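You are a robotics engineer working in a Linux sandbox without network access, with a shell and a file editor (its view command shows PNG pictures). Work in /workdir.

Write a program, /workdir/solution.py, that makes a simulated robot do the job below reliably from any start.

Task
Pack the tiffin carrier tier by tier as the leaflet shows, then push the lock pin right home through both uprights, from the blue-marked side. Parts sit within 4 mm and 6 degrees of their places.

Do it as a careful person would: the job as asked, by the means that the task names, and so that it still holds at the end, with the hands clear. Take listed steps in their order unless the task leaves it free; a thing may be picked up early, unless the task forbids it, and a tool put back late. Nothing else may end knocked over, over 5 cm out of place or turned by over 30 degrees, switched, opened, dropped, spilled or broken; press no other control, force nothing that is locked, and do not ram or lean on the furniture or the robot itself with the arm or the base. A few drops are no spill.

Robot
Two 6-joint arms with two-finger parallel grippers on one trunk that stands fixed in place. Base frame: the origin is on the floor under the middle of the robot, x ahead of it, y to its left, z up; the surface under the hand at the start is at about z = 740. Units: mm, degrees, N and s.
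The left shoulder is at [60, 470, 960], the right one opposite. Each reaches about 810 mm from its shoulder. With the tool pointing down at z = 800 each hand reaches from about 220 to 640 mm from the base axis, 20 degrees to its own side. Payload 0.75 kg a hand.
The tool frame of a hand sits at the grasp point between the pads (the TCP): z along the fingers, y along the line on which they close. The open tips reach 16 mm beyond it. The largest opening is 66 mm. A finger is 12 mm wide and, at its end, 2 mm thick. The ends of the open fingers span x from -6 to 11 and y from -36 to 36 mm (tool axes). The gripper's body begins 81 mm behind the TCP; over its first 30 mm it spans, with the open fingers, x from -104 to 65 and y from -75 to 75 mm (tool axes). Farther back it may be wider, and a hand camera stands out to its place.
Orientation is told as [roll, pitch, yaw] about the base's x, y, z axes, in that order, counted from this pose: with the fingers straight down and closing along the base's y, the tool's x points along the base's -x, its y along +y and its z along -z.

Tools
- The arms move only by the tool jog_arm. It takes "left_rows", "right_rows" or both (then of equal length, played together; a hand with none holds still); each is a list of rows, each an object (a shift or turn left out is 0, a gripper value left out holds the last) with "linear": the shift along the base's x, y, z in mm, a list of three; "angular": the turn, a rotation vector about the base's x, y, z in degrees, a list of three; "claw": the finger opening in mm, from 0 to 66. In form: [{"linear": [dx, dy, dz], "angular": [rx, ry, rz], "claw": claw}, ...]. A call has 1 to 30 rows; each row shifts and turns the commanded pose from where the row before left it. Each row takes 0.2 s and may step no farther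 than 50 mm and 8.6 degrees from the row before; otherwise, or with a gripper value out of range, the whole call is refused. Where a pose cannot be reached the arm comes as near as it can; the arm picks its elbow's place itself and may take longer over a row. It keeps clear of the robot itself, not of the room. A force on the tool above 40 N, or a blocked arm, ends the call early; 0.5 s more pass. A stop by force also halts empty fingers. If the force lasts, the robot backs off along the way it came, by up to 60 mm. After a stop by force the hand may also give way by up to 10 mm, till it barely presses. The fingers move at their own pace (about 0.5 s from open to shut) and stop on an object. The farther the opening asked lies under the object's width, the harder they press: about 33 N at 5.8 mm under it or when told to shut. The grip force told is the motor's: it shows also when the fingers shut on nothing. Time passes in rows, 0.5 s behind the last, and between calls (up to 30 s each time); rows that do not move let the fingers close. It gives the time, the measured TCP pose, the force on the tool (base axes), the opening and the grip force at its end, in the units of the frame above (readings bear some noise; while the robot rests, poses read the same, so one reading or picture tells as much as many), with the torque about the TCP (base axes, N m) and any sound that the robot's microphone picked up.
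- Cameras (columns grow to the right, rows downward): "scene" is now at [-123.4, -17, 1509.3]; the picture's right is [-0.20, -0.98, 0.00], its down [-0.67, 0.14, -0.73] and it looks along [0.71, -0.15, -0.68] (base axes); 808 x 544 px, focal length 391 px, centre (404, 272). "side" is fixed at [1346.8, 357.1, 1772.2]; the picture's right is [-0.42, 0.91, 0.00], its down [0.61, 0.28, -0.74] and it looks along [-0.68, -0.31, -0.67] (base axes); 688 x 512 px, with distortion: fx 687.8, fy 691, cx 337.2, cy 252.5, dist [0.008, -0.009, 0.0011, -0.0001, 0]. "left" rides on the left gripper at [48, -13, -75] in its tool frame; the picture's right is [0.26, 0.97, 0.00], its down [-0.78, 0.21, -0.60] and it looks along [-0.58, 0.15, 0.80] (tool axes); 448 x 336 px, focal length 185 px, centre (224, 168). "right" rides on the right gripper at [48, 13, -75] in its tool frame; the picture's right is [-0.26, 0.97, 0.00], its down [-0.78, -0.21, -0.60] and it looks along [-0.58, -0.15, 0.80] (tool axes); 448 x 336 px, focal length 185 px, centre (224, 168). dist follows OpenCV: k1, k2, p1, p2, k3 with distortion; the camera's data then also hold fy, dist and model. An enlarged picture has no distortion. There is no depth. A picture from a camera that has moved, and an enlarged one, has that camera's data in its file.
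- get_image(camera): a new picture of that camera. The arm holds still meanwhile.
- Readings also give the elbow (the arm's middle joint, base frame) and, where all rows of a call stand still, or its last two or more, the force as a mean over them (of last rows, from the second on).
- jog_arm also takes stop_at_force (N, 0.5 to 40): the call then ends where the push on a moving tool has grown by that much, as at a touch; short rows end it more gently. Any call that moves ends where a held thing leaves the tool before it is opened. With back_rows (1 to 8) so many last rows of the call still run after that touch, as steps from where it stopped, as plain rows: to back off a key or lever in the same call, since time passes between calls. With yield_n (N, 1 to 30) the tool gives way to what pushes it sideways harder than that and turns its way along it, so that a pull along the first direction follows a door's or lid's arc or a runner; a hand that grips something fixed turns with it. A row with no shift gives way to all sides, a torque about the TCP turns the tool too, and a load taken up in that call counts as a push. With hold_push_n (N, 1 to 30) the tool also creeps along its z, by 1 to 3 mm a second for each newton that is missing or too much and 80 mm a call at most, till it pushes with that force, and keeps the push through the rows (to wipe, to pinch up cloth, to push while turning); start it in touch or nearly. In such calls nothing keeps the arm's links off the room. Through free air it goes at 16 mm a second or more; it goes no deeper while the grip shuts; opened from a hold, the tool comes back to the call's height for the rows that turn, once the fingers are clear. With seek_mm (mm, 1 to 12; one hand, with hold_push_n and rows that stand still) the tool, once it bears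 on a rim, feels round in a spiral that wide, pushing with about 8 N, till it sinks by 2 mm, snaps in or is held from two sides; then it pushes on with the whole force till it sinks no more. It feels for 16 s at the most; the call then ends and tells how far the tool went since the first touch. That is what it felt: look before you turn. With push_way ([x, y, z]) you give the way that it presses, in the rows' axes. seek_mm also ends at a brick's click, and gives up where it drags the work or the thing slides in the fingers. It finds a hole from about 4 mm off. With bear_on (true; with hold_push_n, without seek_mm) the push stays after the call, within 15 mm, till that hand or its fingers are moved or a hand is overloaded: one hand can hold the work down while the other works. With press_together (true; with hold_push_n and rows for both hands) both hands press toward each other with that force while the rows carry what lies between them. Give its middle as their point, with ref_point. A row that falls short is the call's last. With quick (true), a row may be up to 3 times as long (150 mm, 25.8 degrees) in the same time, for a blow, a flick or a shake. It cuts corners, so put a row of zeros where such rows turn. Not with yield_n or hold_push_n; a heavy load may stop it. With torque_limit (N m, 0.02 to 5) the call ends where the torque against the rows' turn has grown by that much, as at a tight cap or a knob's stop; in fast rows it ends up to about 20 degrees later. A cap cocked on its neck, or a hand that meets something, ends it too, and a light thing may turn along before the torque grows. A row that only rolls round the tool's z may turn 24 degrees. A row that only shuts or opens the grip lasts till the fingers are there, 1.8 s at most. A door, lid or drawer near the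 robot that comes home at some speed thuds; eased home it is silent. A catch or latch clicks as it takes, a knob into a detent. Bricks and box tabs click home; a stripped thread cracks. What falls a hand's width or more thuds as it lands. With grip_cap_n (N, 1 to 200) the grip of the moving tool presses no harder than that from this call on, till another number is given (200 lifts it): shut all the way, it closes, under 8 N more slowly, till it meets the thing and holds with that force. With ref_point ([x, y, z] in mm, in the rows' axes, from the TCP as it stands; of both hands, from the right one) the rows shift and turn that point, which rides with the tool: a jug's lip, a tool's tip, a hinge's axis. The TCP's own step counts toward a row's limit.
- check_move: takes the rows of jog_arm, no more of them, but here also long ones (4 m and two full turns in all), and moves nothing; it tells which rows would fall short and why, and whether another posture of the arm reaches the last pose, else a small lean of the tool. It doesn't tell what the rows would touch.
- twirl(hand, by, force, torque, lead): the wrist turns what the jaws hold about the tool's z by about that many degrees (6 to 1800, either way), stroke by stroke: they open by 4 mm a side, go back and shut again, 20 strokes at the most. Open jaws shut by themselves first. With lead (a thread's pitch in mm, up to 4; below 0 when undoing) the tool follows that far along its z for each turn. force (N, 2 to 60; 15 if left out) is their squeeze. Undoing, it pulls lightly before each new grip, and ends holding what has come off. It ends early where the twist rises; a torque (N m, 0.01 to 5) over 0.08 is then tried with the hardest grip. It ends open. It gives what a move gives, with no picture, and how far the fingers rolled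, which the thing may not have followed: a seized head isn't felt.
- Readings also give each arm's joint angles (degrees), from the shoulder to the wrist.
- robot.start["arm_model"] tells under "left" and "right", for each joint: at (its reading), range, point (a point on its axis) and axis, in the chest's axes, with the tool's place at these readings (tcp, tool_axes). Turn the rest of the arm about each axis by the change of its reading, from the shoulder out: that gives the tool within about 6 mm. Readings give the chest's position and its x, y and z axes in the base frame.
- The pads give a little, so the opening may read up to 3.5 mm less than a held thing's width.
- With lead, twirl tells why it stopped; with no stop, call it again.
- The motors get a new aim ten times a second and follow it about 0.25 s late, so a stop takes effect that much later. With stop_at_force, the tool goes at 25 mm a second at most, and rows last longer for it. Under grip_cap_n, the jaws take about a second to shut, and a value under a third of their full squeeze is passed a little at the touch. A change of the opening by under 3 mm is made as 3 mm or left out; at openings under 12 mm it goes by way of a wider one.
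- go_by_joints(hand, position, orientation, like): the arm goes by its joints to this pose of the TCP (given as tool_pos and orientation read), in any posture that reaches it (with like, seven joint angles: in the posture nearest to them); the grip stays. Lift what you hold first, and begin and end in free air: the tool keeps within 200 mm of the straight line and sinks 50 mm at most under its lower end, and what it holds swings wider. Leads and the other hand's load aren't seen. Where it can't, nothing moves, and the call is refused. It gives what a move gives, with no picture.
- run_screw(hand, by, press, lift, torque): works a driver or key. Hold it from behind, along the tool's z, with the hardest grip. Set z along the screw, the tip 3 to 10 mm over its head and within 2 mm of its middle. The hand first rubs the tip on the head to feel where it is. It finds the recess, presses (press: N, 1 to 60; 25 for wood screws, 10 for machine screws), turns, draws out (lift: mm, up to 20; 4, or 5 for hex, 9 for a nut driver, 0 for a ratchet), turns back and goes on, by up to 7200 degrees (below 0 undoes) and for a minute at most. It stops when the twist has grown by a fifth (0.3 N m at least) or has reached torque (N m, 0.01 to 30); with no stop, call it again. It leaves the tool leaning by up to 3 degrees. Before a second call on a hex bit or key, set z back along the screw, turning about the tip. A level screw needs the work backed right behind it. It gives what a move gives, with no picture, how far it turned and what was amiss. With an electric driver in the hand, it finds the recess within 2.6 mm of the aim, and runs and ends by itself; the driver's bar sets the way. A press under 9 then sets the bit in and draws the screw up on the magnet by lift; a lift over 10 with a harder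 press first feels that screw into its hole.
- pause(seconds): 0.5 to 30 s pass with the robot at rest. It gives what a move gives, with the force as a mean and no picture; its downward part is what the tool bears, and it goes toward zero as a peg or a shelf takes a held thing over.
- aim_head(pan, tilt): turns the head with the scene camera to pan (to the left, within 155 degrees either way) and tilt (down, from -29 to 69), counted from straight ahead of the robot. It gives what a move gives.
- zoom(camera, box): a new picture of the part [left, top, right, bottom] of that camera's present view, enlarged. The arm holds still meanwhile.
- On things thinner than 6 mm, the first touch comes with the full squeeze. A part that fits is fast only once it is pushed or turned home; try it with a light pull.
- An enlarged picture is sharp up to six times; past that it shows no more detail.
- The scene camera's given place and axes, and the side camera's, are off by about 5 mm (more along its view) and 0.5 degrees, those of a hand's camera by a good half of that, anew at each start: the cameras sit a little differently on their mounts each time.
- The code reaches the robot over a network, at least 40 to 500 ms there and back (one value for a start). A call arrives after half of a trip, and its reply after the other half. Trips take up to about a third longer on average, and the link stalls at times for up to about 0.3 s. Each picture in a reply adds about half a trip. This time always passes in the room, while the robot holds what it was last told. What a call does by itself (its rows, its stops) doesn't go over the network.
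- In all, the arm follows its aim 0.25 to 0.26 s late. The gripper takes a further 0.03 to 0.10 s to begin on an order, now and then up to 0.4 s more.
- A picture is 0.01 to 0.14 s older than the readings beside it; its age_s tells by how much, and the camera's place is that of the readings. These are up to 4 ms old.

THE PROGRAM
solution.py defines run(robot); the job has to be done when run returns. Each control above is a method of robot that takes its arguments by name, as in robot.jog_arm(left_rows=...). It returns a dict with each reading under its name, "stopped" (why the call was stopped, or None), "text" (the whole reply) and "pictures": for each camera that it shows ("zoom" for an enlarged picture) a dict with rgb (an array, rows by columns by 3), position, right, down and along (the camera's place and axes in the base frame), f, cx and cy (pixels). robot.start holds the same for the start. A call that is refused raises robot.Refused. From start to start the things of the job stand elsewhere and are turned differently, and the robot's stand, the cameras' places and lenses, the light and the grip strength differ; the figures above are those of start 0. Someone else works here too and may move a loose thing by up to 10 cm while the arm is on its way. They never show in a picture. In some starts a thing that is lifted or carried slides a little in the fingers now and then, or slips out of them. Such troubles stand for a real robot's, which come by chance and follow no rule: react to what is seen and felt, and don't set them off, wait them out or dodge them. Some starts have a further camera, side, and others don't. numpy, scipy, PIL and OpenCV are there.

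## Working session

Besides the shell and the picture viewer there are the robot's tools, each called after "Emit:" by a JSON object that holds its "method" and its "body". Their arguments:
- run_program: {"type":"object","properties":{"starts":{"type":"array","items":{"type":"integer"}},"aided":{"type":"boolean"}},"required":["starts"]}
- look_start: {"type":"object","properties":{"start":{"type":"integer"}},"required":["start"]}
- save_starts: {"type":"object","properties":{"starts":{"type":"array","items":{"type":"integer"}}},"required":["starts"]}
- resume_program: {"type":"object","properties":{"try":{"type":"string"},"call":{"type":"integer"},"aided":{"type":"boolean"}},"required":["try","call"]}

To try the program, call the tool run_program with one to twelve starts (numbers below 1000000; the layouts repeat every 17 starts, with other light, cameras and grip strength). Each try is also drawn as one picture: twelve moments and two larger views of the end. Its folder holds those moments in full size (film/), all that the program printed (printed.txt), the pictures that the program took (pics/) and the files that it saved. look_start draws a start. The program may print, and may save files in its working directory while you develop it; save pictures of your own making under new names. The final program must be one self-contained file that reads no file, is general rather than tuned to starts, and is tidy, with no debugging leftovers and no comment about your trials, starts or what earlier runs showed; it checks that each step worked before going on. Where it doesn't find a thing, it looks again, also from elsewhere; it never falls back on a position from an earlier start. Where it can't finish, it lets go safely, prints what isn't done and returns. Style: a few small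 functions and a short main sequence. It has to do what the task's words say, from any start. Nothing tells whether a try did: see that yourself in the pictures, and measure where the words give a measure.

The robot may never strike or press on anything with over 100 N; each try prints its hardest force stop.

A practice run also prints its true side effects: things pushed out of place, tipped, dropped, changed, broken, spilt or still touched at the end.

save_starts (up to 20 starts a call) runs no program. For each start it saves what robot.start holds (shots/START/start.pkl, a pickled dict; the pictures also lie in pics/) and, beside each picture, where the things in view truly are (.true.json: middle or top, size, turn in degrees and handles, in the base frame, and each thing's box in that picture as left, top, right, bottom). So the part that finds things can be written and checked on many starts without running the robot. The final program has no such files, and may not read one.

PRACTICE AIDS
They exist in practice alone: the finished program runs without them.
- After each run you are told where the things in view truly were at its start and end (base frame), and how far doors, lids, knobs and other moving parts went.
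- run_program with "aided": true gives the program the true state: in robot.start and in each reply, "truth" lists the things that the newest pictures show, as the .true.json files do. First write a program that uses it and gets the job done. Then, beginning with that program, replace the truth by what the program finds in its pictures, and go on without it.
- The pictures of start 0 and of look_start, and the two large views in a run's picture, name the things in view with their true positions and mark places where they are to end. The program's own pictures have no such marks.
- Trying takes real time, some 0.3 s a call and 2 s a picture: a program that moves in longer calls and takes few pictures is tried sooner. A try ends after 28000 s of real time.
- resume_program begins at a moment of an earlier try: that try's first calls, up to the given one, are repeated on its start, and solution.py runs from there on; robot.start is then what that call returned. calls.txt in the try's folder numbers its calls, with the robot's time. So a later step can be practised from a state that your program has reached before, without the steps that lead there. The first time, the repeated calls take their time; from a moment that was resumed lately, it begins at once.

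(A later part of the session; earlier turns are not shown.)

Emit:
{"method": "run_program", "body": {"starts": [0], "aided": true}}

```text
start 0: the program ran to its end; ended at 14 s after 15 calls; force stops 0; side effects: none; picture: runs/003_start0/film.png
truly, at the start (base frame, mm): tiffin frame middle [528.0, -103.0, 829.0], turned -121.0 degrees; green tier middle [397.0, 118.0, 773.0], turned 47.0 degrees; rice box middle [398.0, -572.0, 757.0], turned -169.0 degrees; rice box middle [584.0, -439.0, 766.0], turned -90.0 degrees; yellow tier middle [392.0, 264.0, 773.0], turned -43.0 degrees; chutney pot middle [352.0, -58.0, 757.0], turned 2.0 degrees; chutney pot middle [429.0, -345.0, 766.0], turned 83.0 degrees; chutney pot middle [427.0, -406.0, 766.0], turned -90.0 degrees; chutney pot middle [354.0, -163.0, 757.0], turned -118.0 degrees; red tier middle [538.0, 269.0, 773.0], turned 47.0 degrees; curry box middle [548.0, -328.0, 766.0], turned 169.0 degrees; curry box middle [504.0, -439.0, 766.0], turned -90.0 degrees; tiffin lid middle [609.0, 77.0, 762.0], turned -172.0 degrees; lock pin middle [363.0, -372.0, 761.0], turned 93.0 degrees; pot board middle [475.0, -370.0, 750.0], turned -90.0 degrees; tier board middle [468.0, 194.0, 744.0], turned -88.0 degrees
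truly, at the end (base frame, mm): tiffin frame middle [528.0, -103.0, 829.0], turned -121.0 degrees; green tier middle [397.0, 118.0, 773.0], turned 47.0 degrees; rice box middle [398.0, -572.0, 757.0], turned -169.0 degrees; rice box middle [584.0, -439.0, 766.0], turned -90.0 degrees; yellow tier middle [392.0, 264.0, 773.0], turned -43.0 degrees; chutney pot middle [352.0, -58.0, 757.0], turned 2.0 degrees; chutney pot middle [429.0, -345.0, 766.0], turned 83.0 degrees; chutney pot middle [427.0, -406.0, 766.0], turned -90.0 degrees; chutney pot middle [354.0, -163.0, 757.0], turned -118.0 degrees; red tier middle [538.0, 269.0, 773.0], turned 47.0 degrees; curry box middle [548.0, -328.0, 766.0], turned 169.0 degrees; curry box middle [504.0, -439.0, 766.0], turned -90.0 degrees; tiffin lid middle [609.0, 77.0, 762.0], turned -172.0 degrees; lock pin middle [363.0, -372.0, 761.0], turned 93.0 degrees; pot board middle [475.0, -370.0, 750.0], turned -90.0 degrees
t': 0, 'foot_top_z': [740.0, 774.0]}, {'name': 'red tier', 'centre': [538.0, 269.0, 773.0], 'size': [152.0, 120.0, 48.0], 'yaw': 47.0, 'tilt': 0, 'foot_top_z': [749.0, 797.0]}, {'name': 'curry box', 'centre': [548.0, -328.0, 766.0], 'size': [110.0, 52.0, 34.0], 'yaw': 169.0, 'tilt': 0, 'foot_top_z': [749.0, 783.0]}, {'name': 'curry box', 'centre': [504.0, -439.0, 766.0], 'size': [110.0, 52.0, 34.0], 'yaw': -90.0, 'tilt': 0, 'foot_top_z': [749.0, 783.0]}, {'name': 'tiffin lid', 'centre': [609.0, 77.0, 762.0], 'size': [120.0, 121.0, 26.0], 'yaw': -172.0, 'tilt': 0, 'foot_top_z': [749.0, 775.0]}, {'name': 'lock pin', 'centre': [363.0, -372.0, 761.0], 'size': [24.0, 24.0, 182.0], 'yaw': 93.0, 'tilt': 90, 'foot_top_z': [749.0, 773.0]}, {'name': 'pot board', 'centre': [475.0, -370.0, 750.0], 'size': [270.0, 280.0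, 21.0], 'yaw': -90.0, 'tilt': 0, 'foot_top_z': [740.0, 761.0]}, {'name': 'tier board', 'centre': [468.0, 194.0, 744.0], 'size': [280.0, 280.0, 9.0], 'yaw': -88.0, 'tilt': 0, 'foot_top_z': [740.0, 749.0]}]
3.40 times; it has an f, cx and cy of its own {'position': array([-123.4,  -17. , 1509.3]), 'right': array([-0.1993, -0.9799,  0.    ]), 'down': array([-0.6706,  0.1364, -0.7292]), 'along': array([ 0.7145, -0.1453, -0.6843]), 'f': 1328.1, 'cx': 526.4, 'cy': 479.4, 'age_s': 0.052} (544, 808, 3)
7.77 times; it has an f, cx and cy of its own {'position': array([-123.4,  -17. , 1509.3]), 'right': array([-0.1993, -0.9799,  0.    ]), 'down': array([-0.6706,  0.1364, -0.7292]), 'along': array([ 0.7145, -0.1453, -0.6843]), 'f': 3035.7, 'cx': 994.6, 'cy': 1018.1, 'age_s': 0.046} (544, 808, 3)
7.77 times; it has an f, cx and cy of its own {'position': array([-123.4,  -17. , 1509.3]), 'right': array([-0.1993, -0.9799,  0.    ]), 'down': array([-0.6706,  0.1364, -0.7292]), 'along': array([ 0.7145, -0.1453, -0.6843]), 'f': 3035.7, 'cx': 372.9, 'cy': 1018.1, 'age_s': 0.05} (544, 808, 3)
7.77 times; it has an f, cx and cy of its own {'position': array([-123.4,  -17. , 1509.3]), 'right': array([-0.1993, -0.9799,  0.    ]), 'down': array([-0.6706,  0.1364, -0.7292]), 'along': array([ 0.7145, -0.1453, -0.6843]), 'f': 3035.7, 'cx': 994.6, 'cy': 551.8, 'age_s': 0.038} (544, 808, 3)
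7.77 times; it has an f, cx and cy of its own {'position': array([-123.4,  -17. , 1509.3]), 'right': array([-0.1993, -0.9799,  0.    ]), 'down': array([-0.6706,  0.1364, -0.7292]), 'along': array([ 0.7145, -0.1453, -0.6843]), 'f': 3035.7, 'cx': 372.9, 'cy': 551.8, 'age_s': 0.042} (544, 808, 3)
```

```bash
cd /workdir; ls runs/003_start0 runs/003_start0/pics; cat runs/003_start0/calls.txt; head -c 3000 runs/003_start0/printed.txt
```

```text
runs/003_start0:
calls.txt
film
film.png
pics
printed.txt
solution.py

runs/003_start0/pics:
000_left.json
000_left.png
000_right.json
000_right.png
000_scene.json
000_scene.png
000_side.json
000_side.png
002_scene.json
002_scene.png
003_zoom.json
003_zoom.png
004_zoom.json
004_zoom.png
005_zoom.json
005_zoom.png
006_zoom.json
006_zoom.png
007_zoom.json
007_zoom.png
008_zoom.json
008_zoom.png
009_zoom.json
009_zoom.png
010_zoom.json
010_zoom.png
012_zoom.json
012_zoom.png
013_zoom.json
013_zoom.png
014_zoom.json
014_zoom.png
015_zoom.json
015_zoom.png
016_zoom.json
016_zoom.png
1 3.2 s jog_arm
2 3.8 s get_image
3 4.5 s zoom
4 5.2 s zoom
5 5.9 s zoom
6 6.6 s zoom
7 7.2 s zoom
8 7.9 s zoom
9 8.6 s zoom
10 9.4 s zoom
11 10.1 s zoom
12 10.8 s zoom
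13 11.6 s zoom
14 12.4 s zoom
15 13.1 s zoom
t: 3.2
left_tool_pos: [247.8, 519.4, 1086.8]
left_orientation: [-0.1, 0.8, -0.1]
left_force: [-2.4, -0.1, -3.5]
left_wrist_torque: [0.08, -0.1, 0.1]
left_grip_width: 66.0
left_grasp_force: 0.1
left_joint angles: [-14.7, -30.5, 0.0, 113.3, -0.1, 98.0, -14.8]
left_elbow: [-37.1, 444.2, 1249.0]
right_tool_pos: [253.5, -559.3, 1082.6]
right_orientation: [0.0, 0.6, 0.0]
right_force: [5.4, -0.6, 2.7]
right_wrist_torque: [-0.1, -0.06, -0.12]
right_grip_width: 66.0
right_grasp_force: 0.1
right_joint angles: [-24.5, -27.0, 0.0, 111.7, -0.3, 96.0, -24.6]
right_elbow: [-16.0, -434.9, 1254.0]
left joints allow a turn about the tool's z of: [160.0, -190.0]
right joints allow a turn about the tool's z of: [200.0, -150.0]
chest position: [0.1, -0.0, 959.9]
chest axes: [[1.0, 0.0, 0.0], [0.0, 1.0, 0.0], [0.0, 0.0, 1.0]]
head pan, tilt: [-11.5, 43.2]
[]
taken
[{'name': 'tiffin frame', 'centre': [528.0, -103.0, 829.0], 'size': [141.0, 128.0, 179.0], 'yaw': -121.0, 'tilt': 0, 'foot_top_z': [740.0, 919.0]}, {'name': 'green tier', 'centre': [397.0, 118.0, 773.0], 'size': [152.0, 120.0, 48.0], 'yaw': 47.0, 'tilt': 0, 'foot_top_z': [749.0, 797.0]}, {'name': 'rice box', 'centre': [398.0, -572.0, 757.0], 'size': [110.0, 52.0, 34.0], 'yaw': -169.0, 'tilt': 0, 'foot_top_z': [740.0, 774.0]}, {'name': 'rice box', 'centre': [584.0, -439.0, 766.0], 'size': [110.0, 52.0, 34.0], 'yaw': -90.0, 'tilt': 0, 'foot_top_z': [749.0, 783.0]}, {'name': 'yellow tier', 'centre': [392.0, 264.0, 773.0], 'size': [152.0, 120.0, 48.0], 'yaw': -43.0, 'tilt': 0, 'foot_top_z': [749.0, 797.0]}, {'name': 'chutney pot', 'centre': [352.0, -58.0, 757.0], 'size': [42.0, 42.0, 34.0], 'yaw': 2.0, 'tilt': 0, 'foot_top_z': [740.0, 774.0]}, {'name': 'chutney pot', 'centre': [429.0, -345.0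, 766.0], 'size': [42.0, 42.0, 34.0], 'yaw': 83.0, 'tilt': 0, 'foot_top_z': [749.0, 783.0]}, {'name': 'chutney pot', 'centre': [427.0, -406.0, 766.0], 'size': [42.0, 42.0, 34.0], 'yaw': -90.0, 'tilt': 0, 'foot_top_z': [749.0, 783.0]}, {'name': 'chutney pot', 'centre': [354.0, -163.0, 757.0], 'size': [42.0, 42.0, 34.0], 'yaw': -118.0, 'tilt': 0, 'foot_top_z': [740.0, 774.0]}, {'name': 'red tier', 'centre': [538.0, 269.0, 773.0], 'size': [152.0, 120.0, 48.0], 'yaw': 47.0, 'tilt': 0, 'foot_top_z': [749.0, 797.0]}, {'name': 'curry box', 'centre': [548.0, -328.0, 766.0], 'size': [110.0, 52.0, 34.0], 'yaw': 169.0, 'tilt': 0, 'foot_top_z': [749.0, 783.0]}, {'name': 'curry box', 'centre': [504.0, -439.0, 766.0], 'size': [110.0, 52.0, 34.0], 'yaw': -90.0, 'tilt': 0, 'foot_top_z': [749.0, 783.0]}, {'name': 'tiffin lid', 'centre': [609.0, 77.0, 762.0], 'size': [120.0, 121.0, 26.0], 'yaw': -172.0, 'tilt': 0, 'foot_top_z': [749.0, 775.0]}, {'name': 'lock pin', 'centre': [363.0, -372.0, 761.0], 'size': [24.0, 24.0, 182.0], 'yaw': 93.0, 'tilt': 90, 'foot_top_z': [749.0, 773.0]}, {'name': 'pot board', 'centre': [475.0, -370.0, 750.0], 'size': [270.0, 280.0, 21.0], 'yaw': -90.0, 'tilt': 0, 'foot_top_z': [740.0, 761.0]}, {'name': 'tier board',
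```

View /workdir/runs/003_start0/pics/003_zoom.png

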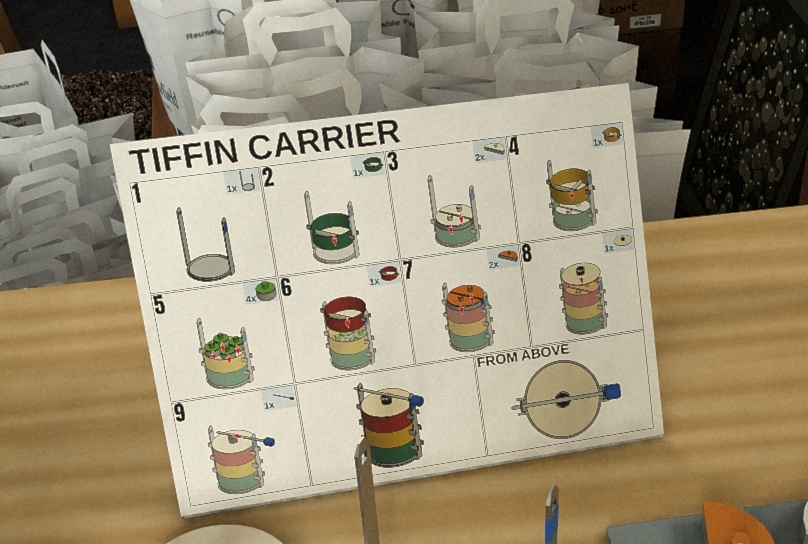

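```bash
cd /workdir; cat > mont.py <<'E'
import sys
from PIL import Image
def mont(files,out,cols=2,scale=1):
    ims=[Image.open(f).convert('RGB') for f in files]
    ims=[im.resize((int(im.width*scale),int(im.height*scale)),Image.LANCZOS) for im in ims]
    w=max(i.width for i in ims);h=max(i.height for i in ims)
    W=Image.new('RGB',(w*cols,h*((len(ims)+cols-1)//cols)))
    for i,im in enumerate(ims): W.paste(im,((i%cols)*w,(i//cols)*h))
    W.save(out)
if __name__=='__main__':
    mont(sys.argv[4:],sys.argv[1],int(sys.argv[2]),float(sys.argv[3]))
E
P=runs/003_start0/pics; python3 mont.py pics/a.png 2 1 $P/00{4,5,6,7}_zoom.png;  python3 mont.py pics/b.png 2 1 $P/00{8,9}_zoom.png $P/01{0,2}_zoom.png; python3 mont.py pics/c.png 2 1 $P/01{3,4,5,6}_zoom.png
```

```text
(no output)
```

View /workdir/pics/a.png

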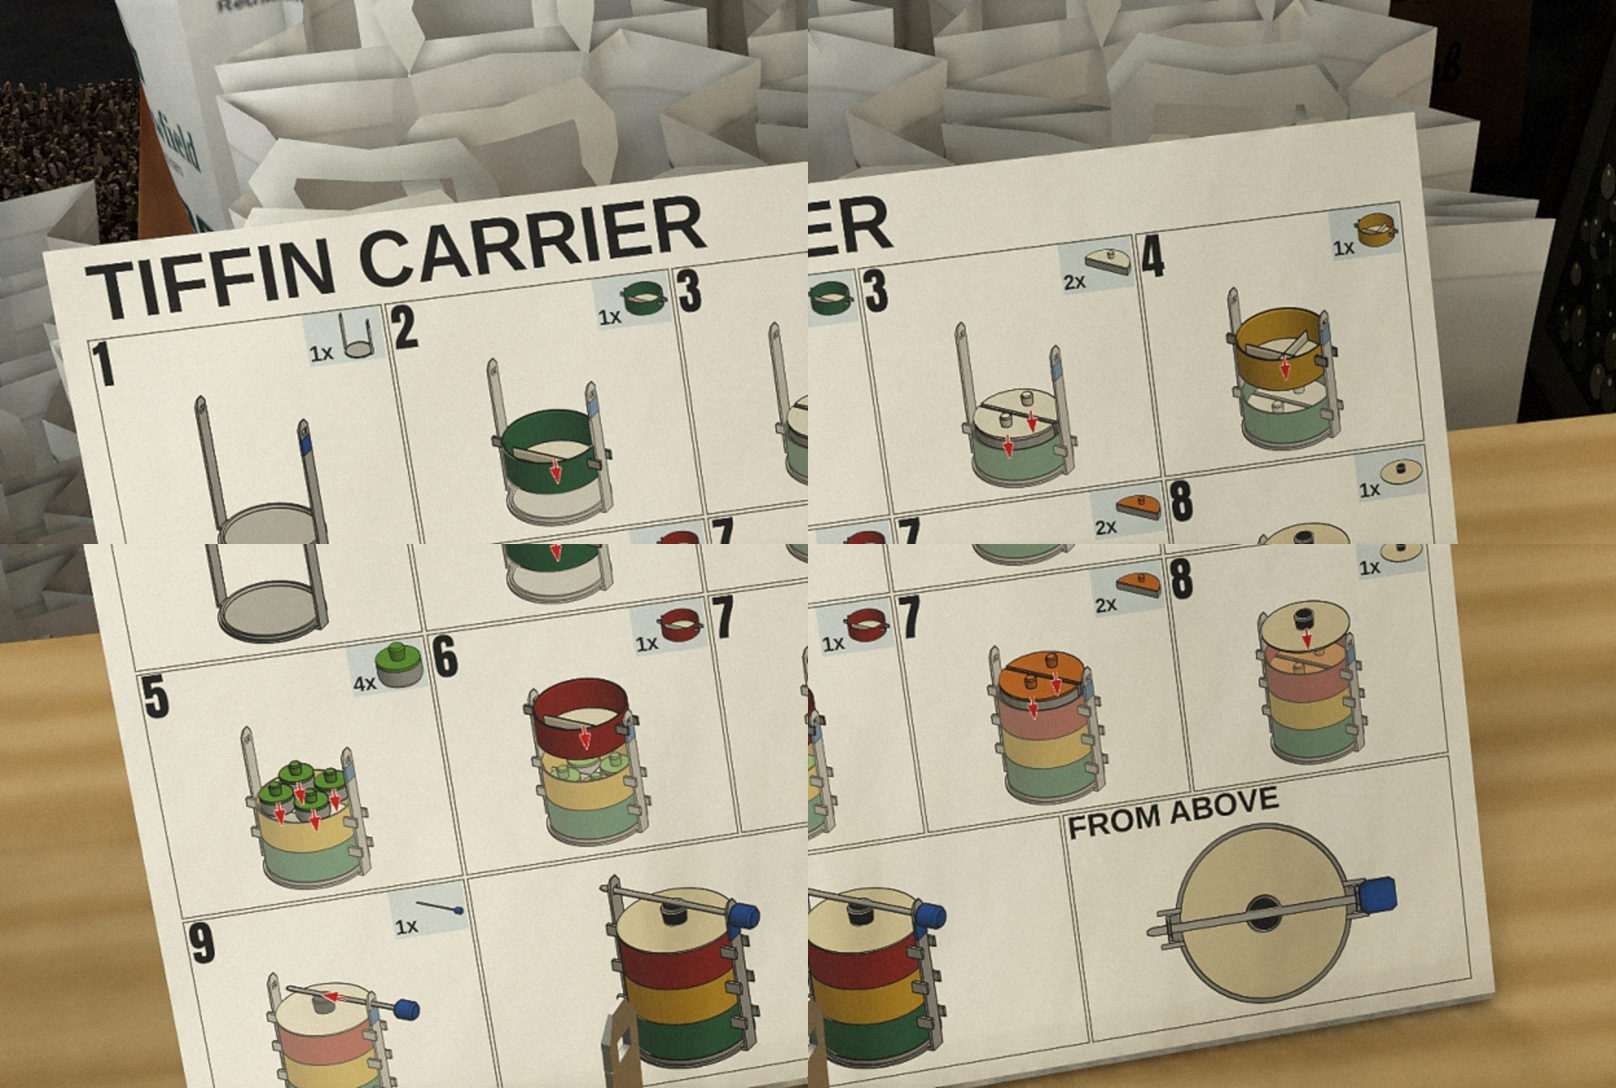

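View /workdir/pics/b.png

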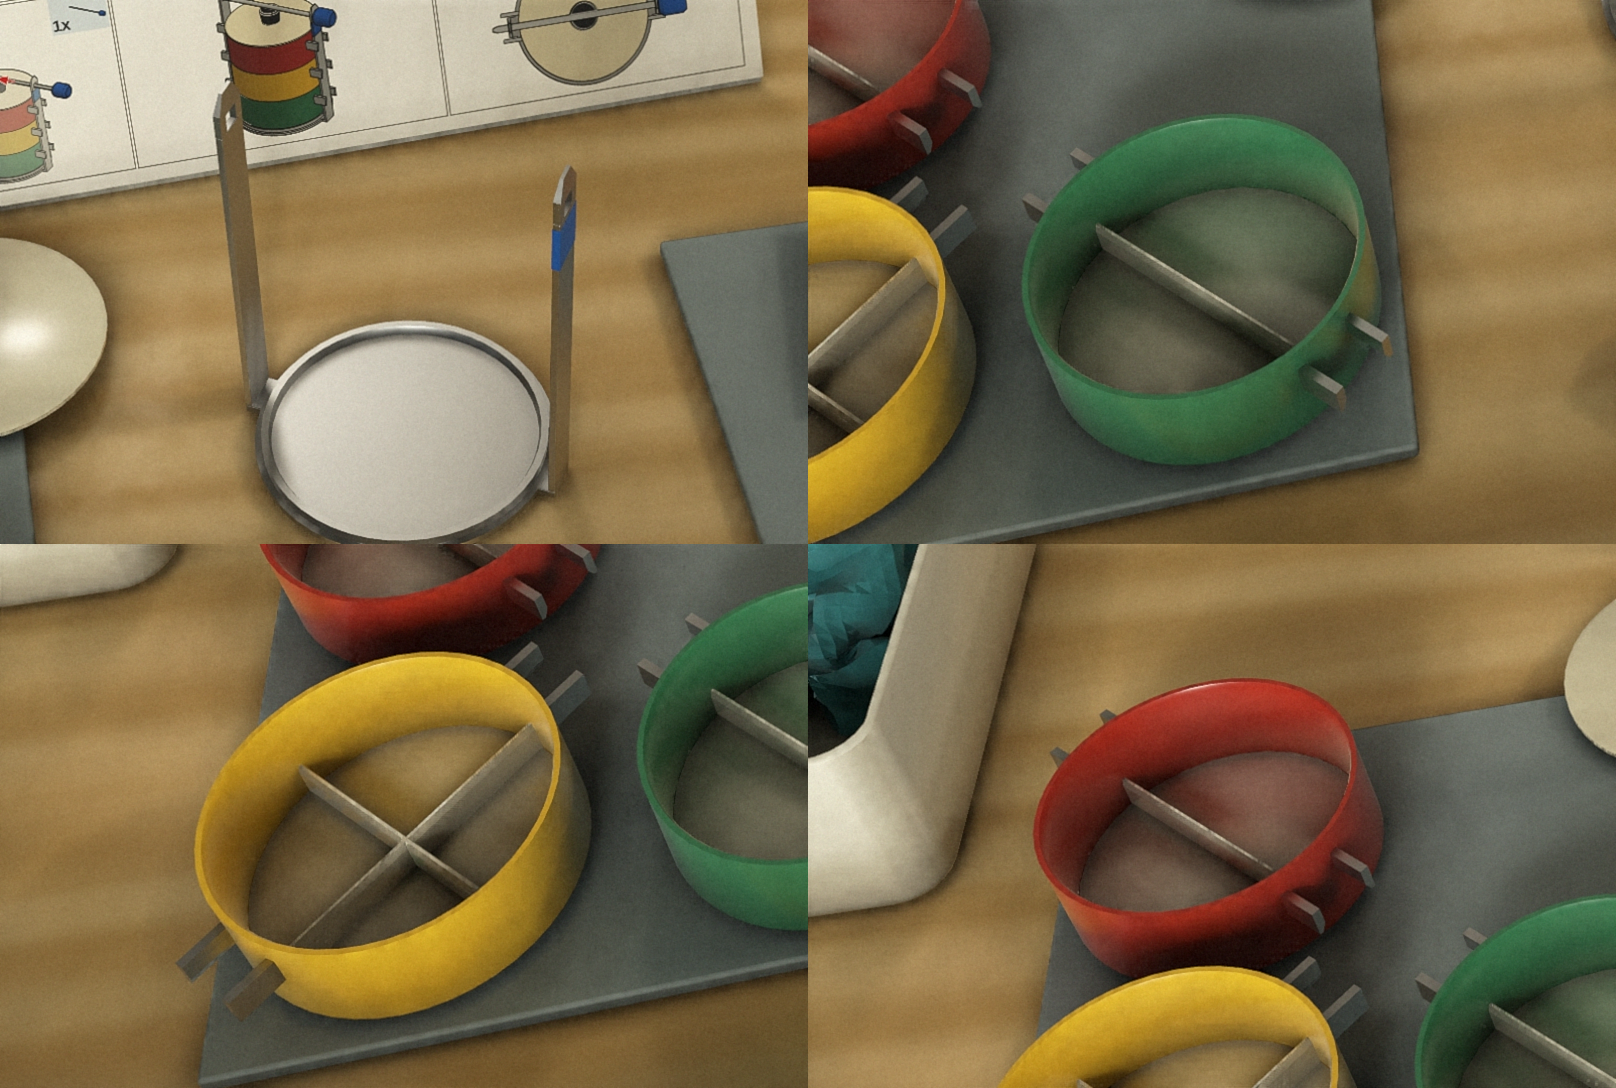

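View /workdir/pics/c.png

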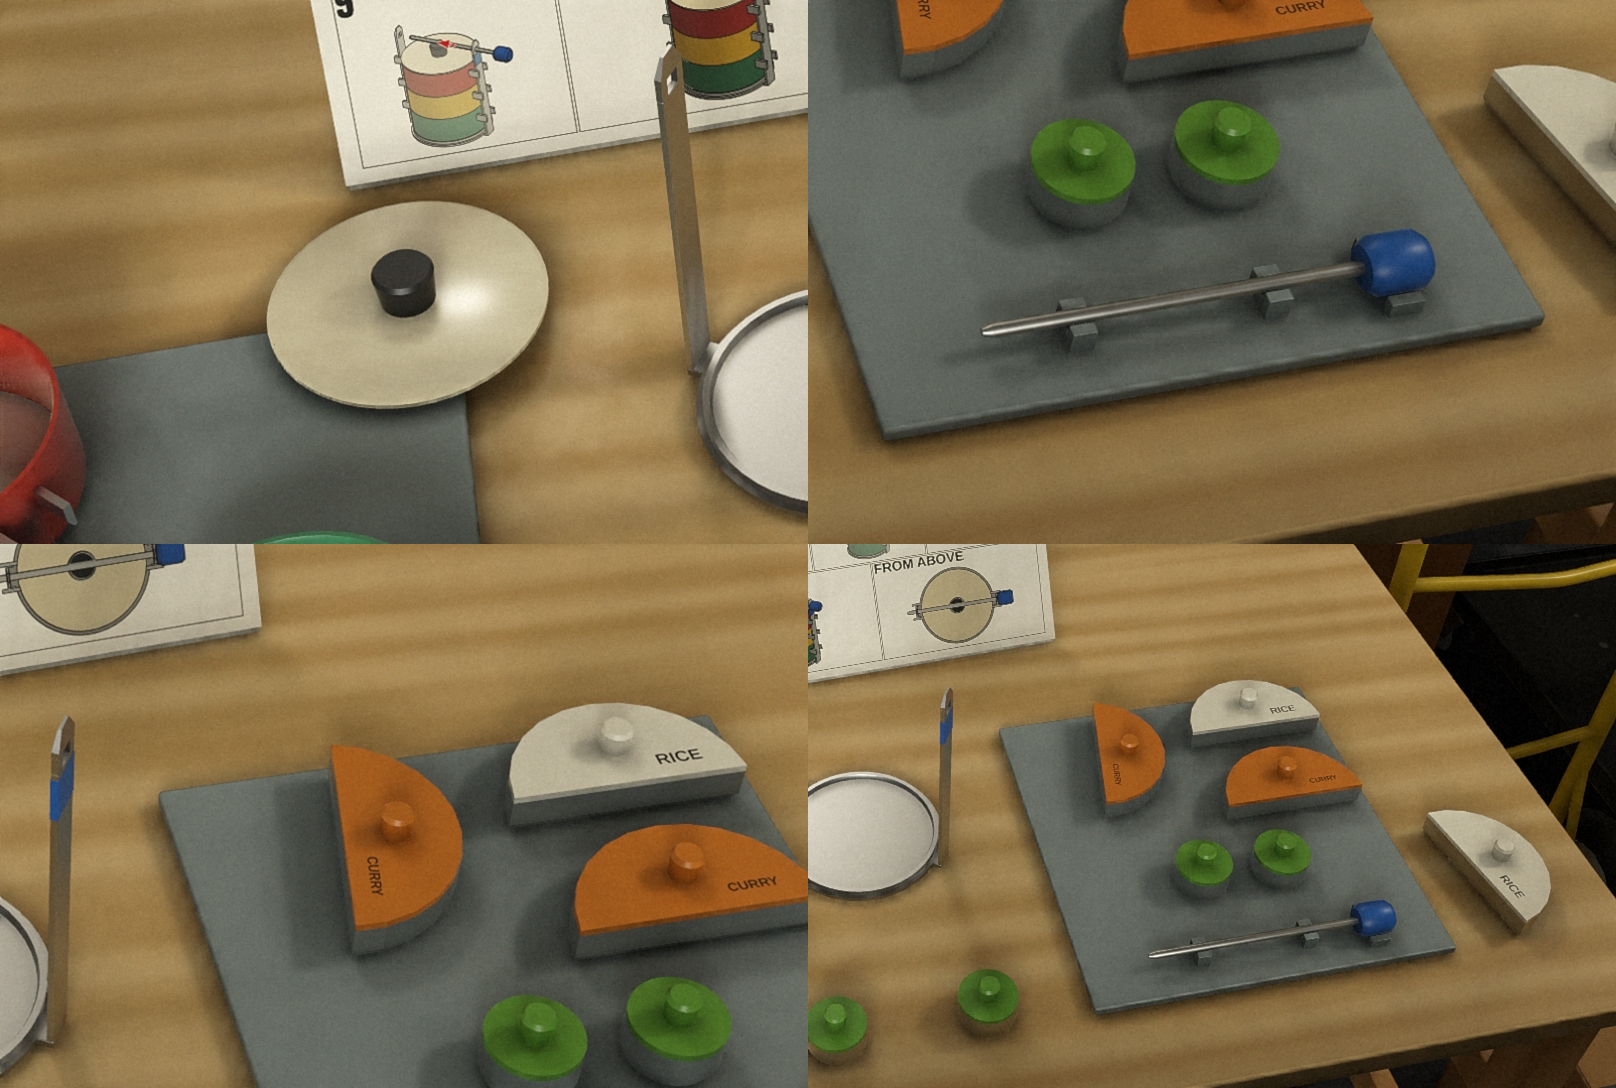

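```bash
cd /workdir; mkdir -p dev; cat > dev/base.py <<'E'
import numpy as np, pickle, time
from scipy.spatial.transform import Rotation as Rot
DOWN=np.diag([-1.,1,-1])
LOG=[]
def rv(v): return Rot.from_rotvec(np.asarray(v,float),degrees=True).as_matrix()
def lg(R): return Rot.from_matrix(R).as_rotvec(degrees=True)
def ori(rpy): return Rot.from_euler('xyz',rpy,degrees=True).as_matrix()@DOWN
def proj(p,X):
    d=np.array(X,float)-p['position']
    z=d@p['along']
    return np.stack([p['cx']+p['f']*(d@p['right'])/z,p['cy']+p['f']*(d@p['down'])/z],-1)
class Rb:
    def __init__(s,robot):
        s.robot=robot; s.last=robot.start; s.scene=robot.start['pictures'].get('scene')
        s.cmd={h:s.pose(h) for h in('left','right')}
        s.n=0
    def call(s,name,tag='',**k):
        r=getattr(s.robot,name)(**k); s.n+=1
        if 'left_tool_pos' in r: s.last=r
        if 'scene' in r['pictures']: s.scene=r['pictures']['scene']
        d={a:b for a,b in r.items() if a!='pictures'}
        d['pictures']={c:dict(p) for c,p in r['pictures'].items()}
        d.update(call=name,args=k,tag=tag,cmd={h:(p.copy(),R.copy()) for h,(p,R) in s.cmd.items()},last={a:b for a,b in s.last.items() if a not in('pictures','text')})
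        LOG.append(d)
        return r
    def pose(s,h): return np.array(s.last[h+'_tool_pos']),ori(s.last[h+'_orientation'])
    def move(s,h,p=None,R=None,claw=None,step=40,still=0,tag='',**k):
        p0,R0=s.cmd[h]
        p=p0 if p is None else np.array(p,float); R=R0 if R is None else R
        d=p-p0; a=lg(R@R0.T)
        n=int(max(1,np.ceil(np.linalg.norm(d)/step),np.ceil(np.linalg.norm(a)/8)))
        row={'linear':list(map(float,d/n)),'angular':list(map(float,a/n))}
        if claw is not None: row['claw']=claw
        rows=[row]*n+[{}]*still
        s.cmd[h]=(p,R)
        for i in range(0,len(rows),30):
            r=s.call('jog_arm',tag=tag,**{h+'_rows':rows[i:i+30]},**k)
        q,Q=s.pose(h)
        print(s.n,tag,h,'cmd',p.round(1),'err',(q-p).round(1),lg(Q@R.T).round(1),'F',r[h+'_force'],'w',r[h+'_grip_width'],r['stopped'])
        return r
    def zoom_at(s,X,w,tag=''):
        c=proj(s.scene,X); h=w*544/808
        return s.call('zoom',tag=tag,camera='scene',box=[float(b) for b in [c[0]-w,c[1]-h,c[0]+w,c[1]+h]])['pictures']['zoom']
    def save(s): pickle.dump((dict(s.robot.start),LOG),open('log.pkl','wb'))
def things(r,name): return [t for t in r['truth'] if t['name']==name]
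E
cat > dev/e1.py <<'E'
def run(robot):
    b=Rb(robot)
    t0=time.time()
    b.move('left',[250,520,1080])
    P=np.array([380,-60,950.])
    b.move('right',[380,-60,1050.])
    b.move('right',P,DOWN)
    for claw in (66,20):
      for yaw in (0,90,180):
        b.move('right',P,rv([0,0,yaw*0.999])@DOWN,claw=claw)
        if claw==66 or yaw==0: b.zoom_at(P+[0,0,90],80,tag=f'grip{yaw}')
      b.move('right',P,rv([0,0,90])@DOWN)
    b.move('right',P,DOWN)
    for claw in (66,40,20,0):
        b.move('right',claw=claw,still=3)
        b.call('get_image',camera='right')
    r=b.call('zoom',camera='right',box=[150,100,300,212]);print(r['text'],r['pictures']['zoom']['rgb'].shape)
    # gripper side-on to the scene camera
    al=b.scene['along']
    P=np.array([330,-80,1080.])
    z=np.array([0.13,0.99,0]); 
    for k,x in enumerate([al,np.cross(z,al),-al]):
        x=x-(x@z)*z; x/=np.linalg.norm(x); z=z/np.linalg.norm(z)
        R=np.stack([x,np.cross(z,x),z],1)
        b.move('right',P,R,claw=66 if k else 20)
        b.zoom_at(P-z*90,90,tag='side')
    for d in ([2,0,0],[2,0,0],[2,0,0],[-2,0,0],[-2,0,0],[-2,0,0],[-2,0,0],[0,0,2],[0,0,2],[0,0,2],[0,0,-2],[0,0,-2],[0,0,-2],[0,0,-2],[0,0,0]):
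        b.move('right',b.cmd['right'][0]+d)
    print(time.time()-t0)
    b.save()
E
cat dev/base.py dev/e1.py > solution.py
```

```text
(no output)
```

Emit:
{"method": "run_program", "body": {"starts": [0], "aided": true}}

```text
start 0: the program ran to its end; ended at 79 s after 46 calls; force stops 0; side effects: none; picture: runs/004_start0/film.png
truly, at the start (base frame, mm): tiffin frame middle [528.0, -103.0, 829.0], turned -121.0 degrees; green tier middle [397.0, 118.0, 773.0], turned 47.0 degrees; rice box middle [398.0, -572.0, 757.0], turned -169.0 degrees; rice box middle [584.0, -439.0, 766.0], turned -90.0 degrees; yellow tier middle [392.0, 264.0, 773.0], turned -43.0 degrees; chutney pot middle [352.0, -58.0, 757.0], turned 2.0 degrees; chutney pot middle [429.0, -345.0, 766.0], turned 83.0 degrees; chutney pot middle [427.0, -406.0, 766.0], turned -90.0 degrees; chutney pot middle [354.0, -163.0, 757.0], turned -118.0 degrees; red tier middle [538.0, 269.0, 773.0], turned 47.0 degrees; curry box middle [548.0, -328.0, 766.0], turned 169.0 degrees; curry box middle [504.0, -439.0, 766.0], turned -90.0 degrees; tiffin lid middle [609.0, 77.0, 762.0], turned -172.0 degrees; lock pin middle [363.0, -372.0, 761.0], turned 93.0 degrees; pot board middle [475.0, -370.0, 750.0], turned -90.0 degrees; tier board middle [468.0, 194.0, 744.0], turned -88.0 degrees
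truly, at the end (base frame, mm): tiffin frame middle [528.0, -103.0, 829.0], turned -121.0 degrees; green tier middle [397.0, 118.0, 773.0], turned 47.0 degrees; rice box middle [398.0, -572.0, 757.0], turned -169.0 degrees; rice box middle [584.0, -439.0, 766.0], turned -90.0 degrees; yellow tier middle [392.0, 264.0, 773.0], turned -43.0 degrees; chutney pot middle [352.0, -58.0, 757.0], turned 2.0 degrees; chutney pot middle [429.0, -345.0, 766.0], turned 83.0 degrees; chutney pot middle [427.0, -406.0, 766.0], turned -90.0 degrees; chutney pot middle [354.0, -163.0, 757.0], turned -118.0 degrees; red tier middle [538.0, 269.0, 773.0], turned 47.0 degrees; curry box middle [548.0, -328.0, 766.0], turned 169.0 degrees; curry box middle [504.0, -439.0, 766.0], turned -90.0 degrees; tiffin lid middle [609.0, 77.0, 762.0], turned -172.0 degrees; lock pin middle [363.0, -372.0, 761.0], turned 93.0 degrees; tier board middle [468.0, 194.0, 744.0], turned -88.0 degrees; pot board middle [475.0, -370.0, 750.0], turned -90.0 degrees
 right cmd [380. -60. 950.] err [  0.9  -3.3 -12. ] [-1.5  0.4 -0.1] F [-1.1, -1.4, 0.0] w 65.6 None
19  right cmd [380. -60. 950.] err [  0.6  -3.  -11.9] [-1.4  0.5 -0.1] F [-3.1, -2.0, 0.2] w 39.6 None
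21  right cmd [380. -60. 950.] err [  1.6  -2.6 -12.1] [-1.3  0.2 -0.1] F [5.0, 5.4, 1.8] w 19.6 None
23  right cmd [380. -60. 950.] err [  1.2  -2.4 -12.3] [-1.3  0.3 -0.1] F [3.4, 3.7, 0.8] w 0.0 None
2.99 times; it has an f, cx and cy of its own (336, 448, 3)
26  right cmd [ 330.  -80. 1080.] err [ 20.3   9.4 -56.1] [-13.8  40.2 -36.9] F [5.5, 8.5, -1.5] w 20.1 None
28  right cmd [ 330.  -80. 1080.] err [ 18.5  10.2 -56.8] [-45.3 -41.3 -12.8] F [-0.8, 1.1, -1.2] w 66.0 None
30  right cmd [ 330.  -80. 1080.] err [ 18.3  10.3 -57. ] [ -62.6 -124.8   23.6] F [0.4, 2.5, -0.3] w 66.0 None
32  right cmd [ 332.  -80. 1080.] err [ 17.6   9.3 -57.2] [ -62.6 -124.7   23.6] F [-1.1, -0.6, 0.5] w 66.0 None
33  right cmd [ 334.  -80. 1080.] err [ 17.4   8.2 -57.5] [ -62.6 -124.7   23.6] F [-2.6, -1.7, 0.3] w 66.0 None
34  right cmd [ 336.  -80. 1080.] err [ 17.    7.2 -57.2] [ -62.7 -124.7   23.5] F [-4.3, -3.7, 0.5] w 66.0 None
35  right cmd [ 334.  -80. 1080.] err [ 19.4   7.  -57.1] [ -62.9 -124.5   23.4] F [-1.3, -3.7, 0.3] w 66.0 None
36  right cmd [ 332.  -80. 1080.] err [ 21.4   6.8 -57.3] [ -63.  -124.3   23.4] F [0.4, -1.7, -0.2] w 66.0 None
37  right cmd [ 330.  -80. 1080.] err [ 22.3   7.5 -57.1] [ -63.  -124.3   23.4] F [3.2, 2.4, -1.0] w 66.0 None
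38  right cmd [ 328.  -80. 1080.] err [ 22.6   8.6 -57.2] [ -62.9 -124.6   23.6] F [5.1, 5.7, -2.3] w 66.0 None
39  right cmd [ 328.  -80. 1082.] err [ 22.5   8.3 -59.5] [ -63.  -124.3   23.5] F [5.3, 6.5, -1.7] w 66.0 None
40  right cmd [ 328.  -80. 1084.] err [ 21.4   8.1 -61.4] [ -63.2 -124.3   23.9] F [4.5, 4.0, -3.0] w 66.0 None
41  right cmd [ 328.  -80. 1086.] err [ 21.    7.7 -63.4] [ -63.3 -124.3   24. ] F [4.0, 2.0, -1.5] w 66.0 None
42  right cmd [ 328.  -80. 1084.] err [ 20.2   7.5 -62. ] [ -63.3 -124.1   24.3] F [2.3, 2.1, -1.5] w 66.0 None
43  right cmd [ 328.  -80. 1082.] err [ 19.9   7.8 -59.8] [ -63.1 -124.3   24.2] F [0.8, 2.8, -1.4] w 66.0 None
44  right cmd [ 328.  -80. 1080.] err [ 19.9   8.3 -57.4] [ -63.1 -124.5   24.1] F [1.1, 1.3, 1.0] w 66.0 None
45  right cmd [ 328.  -80. 1078.] err [ 19.8   8.6 -55. ] [ -62.9 -124.6   24. ] F [1.5, 3.1, 0.0] w 66.0 None
46  right cmd [ 328.  -80. 1078.] err [ 19.7   9.  -54.5] [ -62.8 -125.    24.1] F [-0.6, 0.8, 0.7] w 66.0 None
35.17905068397522
```

```bash
cd /workdir; ls runs/*0/pics runs/004*
```

```text
runs/003_start0/pics:
000_left.json
000_left.png
000_right.json
000_right.png
000_scene.json
000_scene.png
000_side.json
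000_side.png
002_scene.json
002_scene.png
003_zoom.json
003_zoom.png
004_zoom.json
004_zoom.png
005_zoom.json
005_zoom.png
006_zoom.json
006_zoom.png
007_zoom.json
007_zoom.png
008_zoom.json
008_zoom.png
009_zoom.json
009_zoom.png
010_zoom.json
010_zoom.png
012_zoom.json
012_zoom.png
013_zoom.json
013_zoom.png
014_zoom.json
014_zoom.png
015_zoom.json
015_zoom.png
016_zoom.json
016_zoom.png

runs/004_start0:
calls.txt
film
film.png
log.pkl
pics
printed.txt
solution.py

runs/004_start0/pics:
000_left.json
000_left.png
000_right.json
000_right.png
000_scene.json
000_scene.png
000_side.json
000_side.png
006_zoom.json
006_zoom.png
009_zoom.json
009_zoom.png
011_zoom.json
011_zoom.png
015_zoom.json
015_zoom.png
024_right.json
024_right.png
026_right.json
026_right.png
029_right.json
029_right.png
031_right.json
031_right.png
032_zoom.json
032_zoom.png
035_zoom.json
035_zoom.png
037_zoom.json
037_zoom.png
039_zoom.json
039_zoom.png
```

```bash
cd /workdir; head -16 runs/004_start0/printed.txt; P=runs/004_start0/pics; python3 mont.py pics/a.png 2 1 $P/00{6,9}_zoom.png $P/01{1,5}_zoom.png $P/03{5,7}_zoom.png;  python3 mont.py pics/b.png 3 1.2 $P/0{24,26,29,31}_right.png $P/032_zoom.png
```

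```text
1  left cmd [ 250.  520. 1080.] err [-2.2 -0.6  6.8] [-1.2  0.2  0.2] F [-2.4, -0.1, -3.5] w 66.0 None
2  right cmd [ 380.  -60. 1050.] err [ 0.4 -0.4 -2.4] [-0.7 -0.1  0.4] F [-9.9, -12.2, -6.2] w 66.0 None
3  right cmd [380. -60. 950.] err [  0.4  -1.3 -12.6] [-1.3  0.6  0.2] F [10.8, 12.9, 0.6] w 66.0 None
4  right cmd [380. -60. 950.] err [  0.3  -1.4 -12.8] [-1.3  0.6  0.2] F [11.5, 13.0, 0.8] w 66.0 None
6  right cmd [380. -60. 950.] err [-2.8 -1.9 -9.9] [-0.8  1.9 -0.2] F [-4.4, -6.0, -3.2] w 66.0 None
8  right cmd [380. -60. 950.] err [-0.7 -2.5 -3.3] [-1.8  2.  -0.3] F [-8.3, -10.6, -2.8] w 66.0 None
10  right cmd [380. -60. 950.] err [ -1.1   0.5 -13.1] [-0.6  2.1  0.9] F [9.2, 12.9, -0.3] w 66.0 None
11  right cmd [380. -60. 950.] err [  1.   -2.5 -12.7] [-1.1  0.5  0.4] F [6.9, 7.1, -0.8] w 20.1 None
13  right cmd [380. -60. 950.] err [ -2.7  -2.2 -10.8] [-0.8  1.7 -0.4] F [-3.5, -3.9, -3.6] w 20.1 None
14  right cmd [380. -60. 950.] err [-1.1 -1.9 -3.1] [-1.5  2.  -0.3] F [-6.2, -6.9, -1.0] w 20.1 None
15  right cmd [380. -60. 950.] err [ -1.2   0.5 -12.3] [-0.6  2.   0.7] F [9.8, 13.0, 1.2] w 20.1 None
16  right cmd [380. -60. 950.] err [  1.3  -3.3 -12. ] [-1.4  0.4  0. ] F [4.6, 5.9, 0.0] w 20.1 None
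17  right cmd [380. -60. 950.] err [  0.9  -3.3 -12. ] [-1.5  0.4 -0.1] F [-1.1, -1.4, 0.0] w 65.6 None
19  right cmd [380. -60. 950.] err [  0.6  -3.  -11.9] [-1.4  0.5 -0.1] F [-3.1, -2.0, 0.2] w 39.6 None
21  right cmd [380. -60. 950.] err [  1.6  -2.6 -12.1] [-1.3  0.2 -0.1] F [5.0, 5.4, 1.8] w 19.6 None
23  right cmd [380. -60. 950.] err [  1.2  -2.4 -12.3] [-1.3  0.3 -0.1] F [3.4, 3.7, 0.8] w 0.0 None
```

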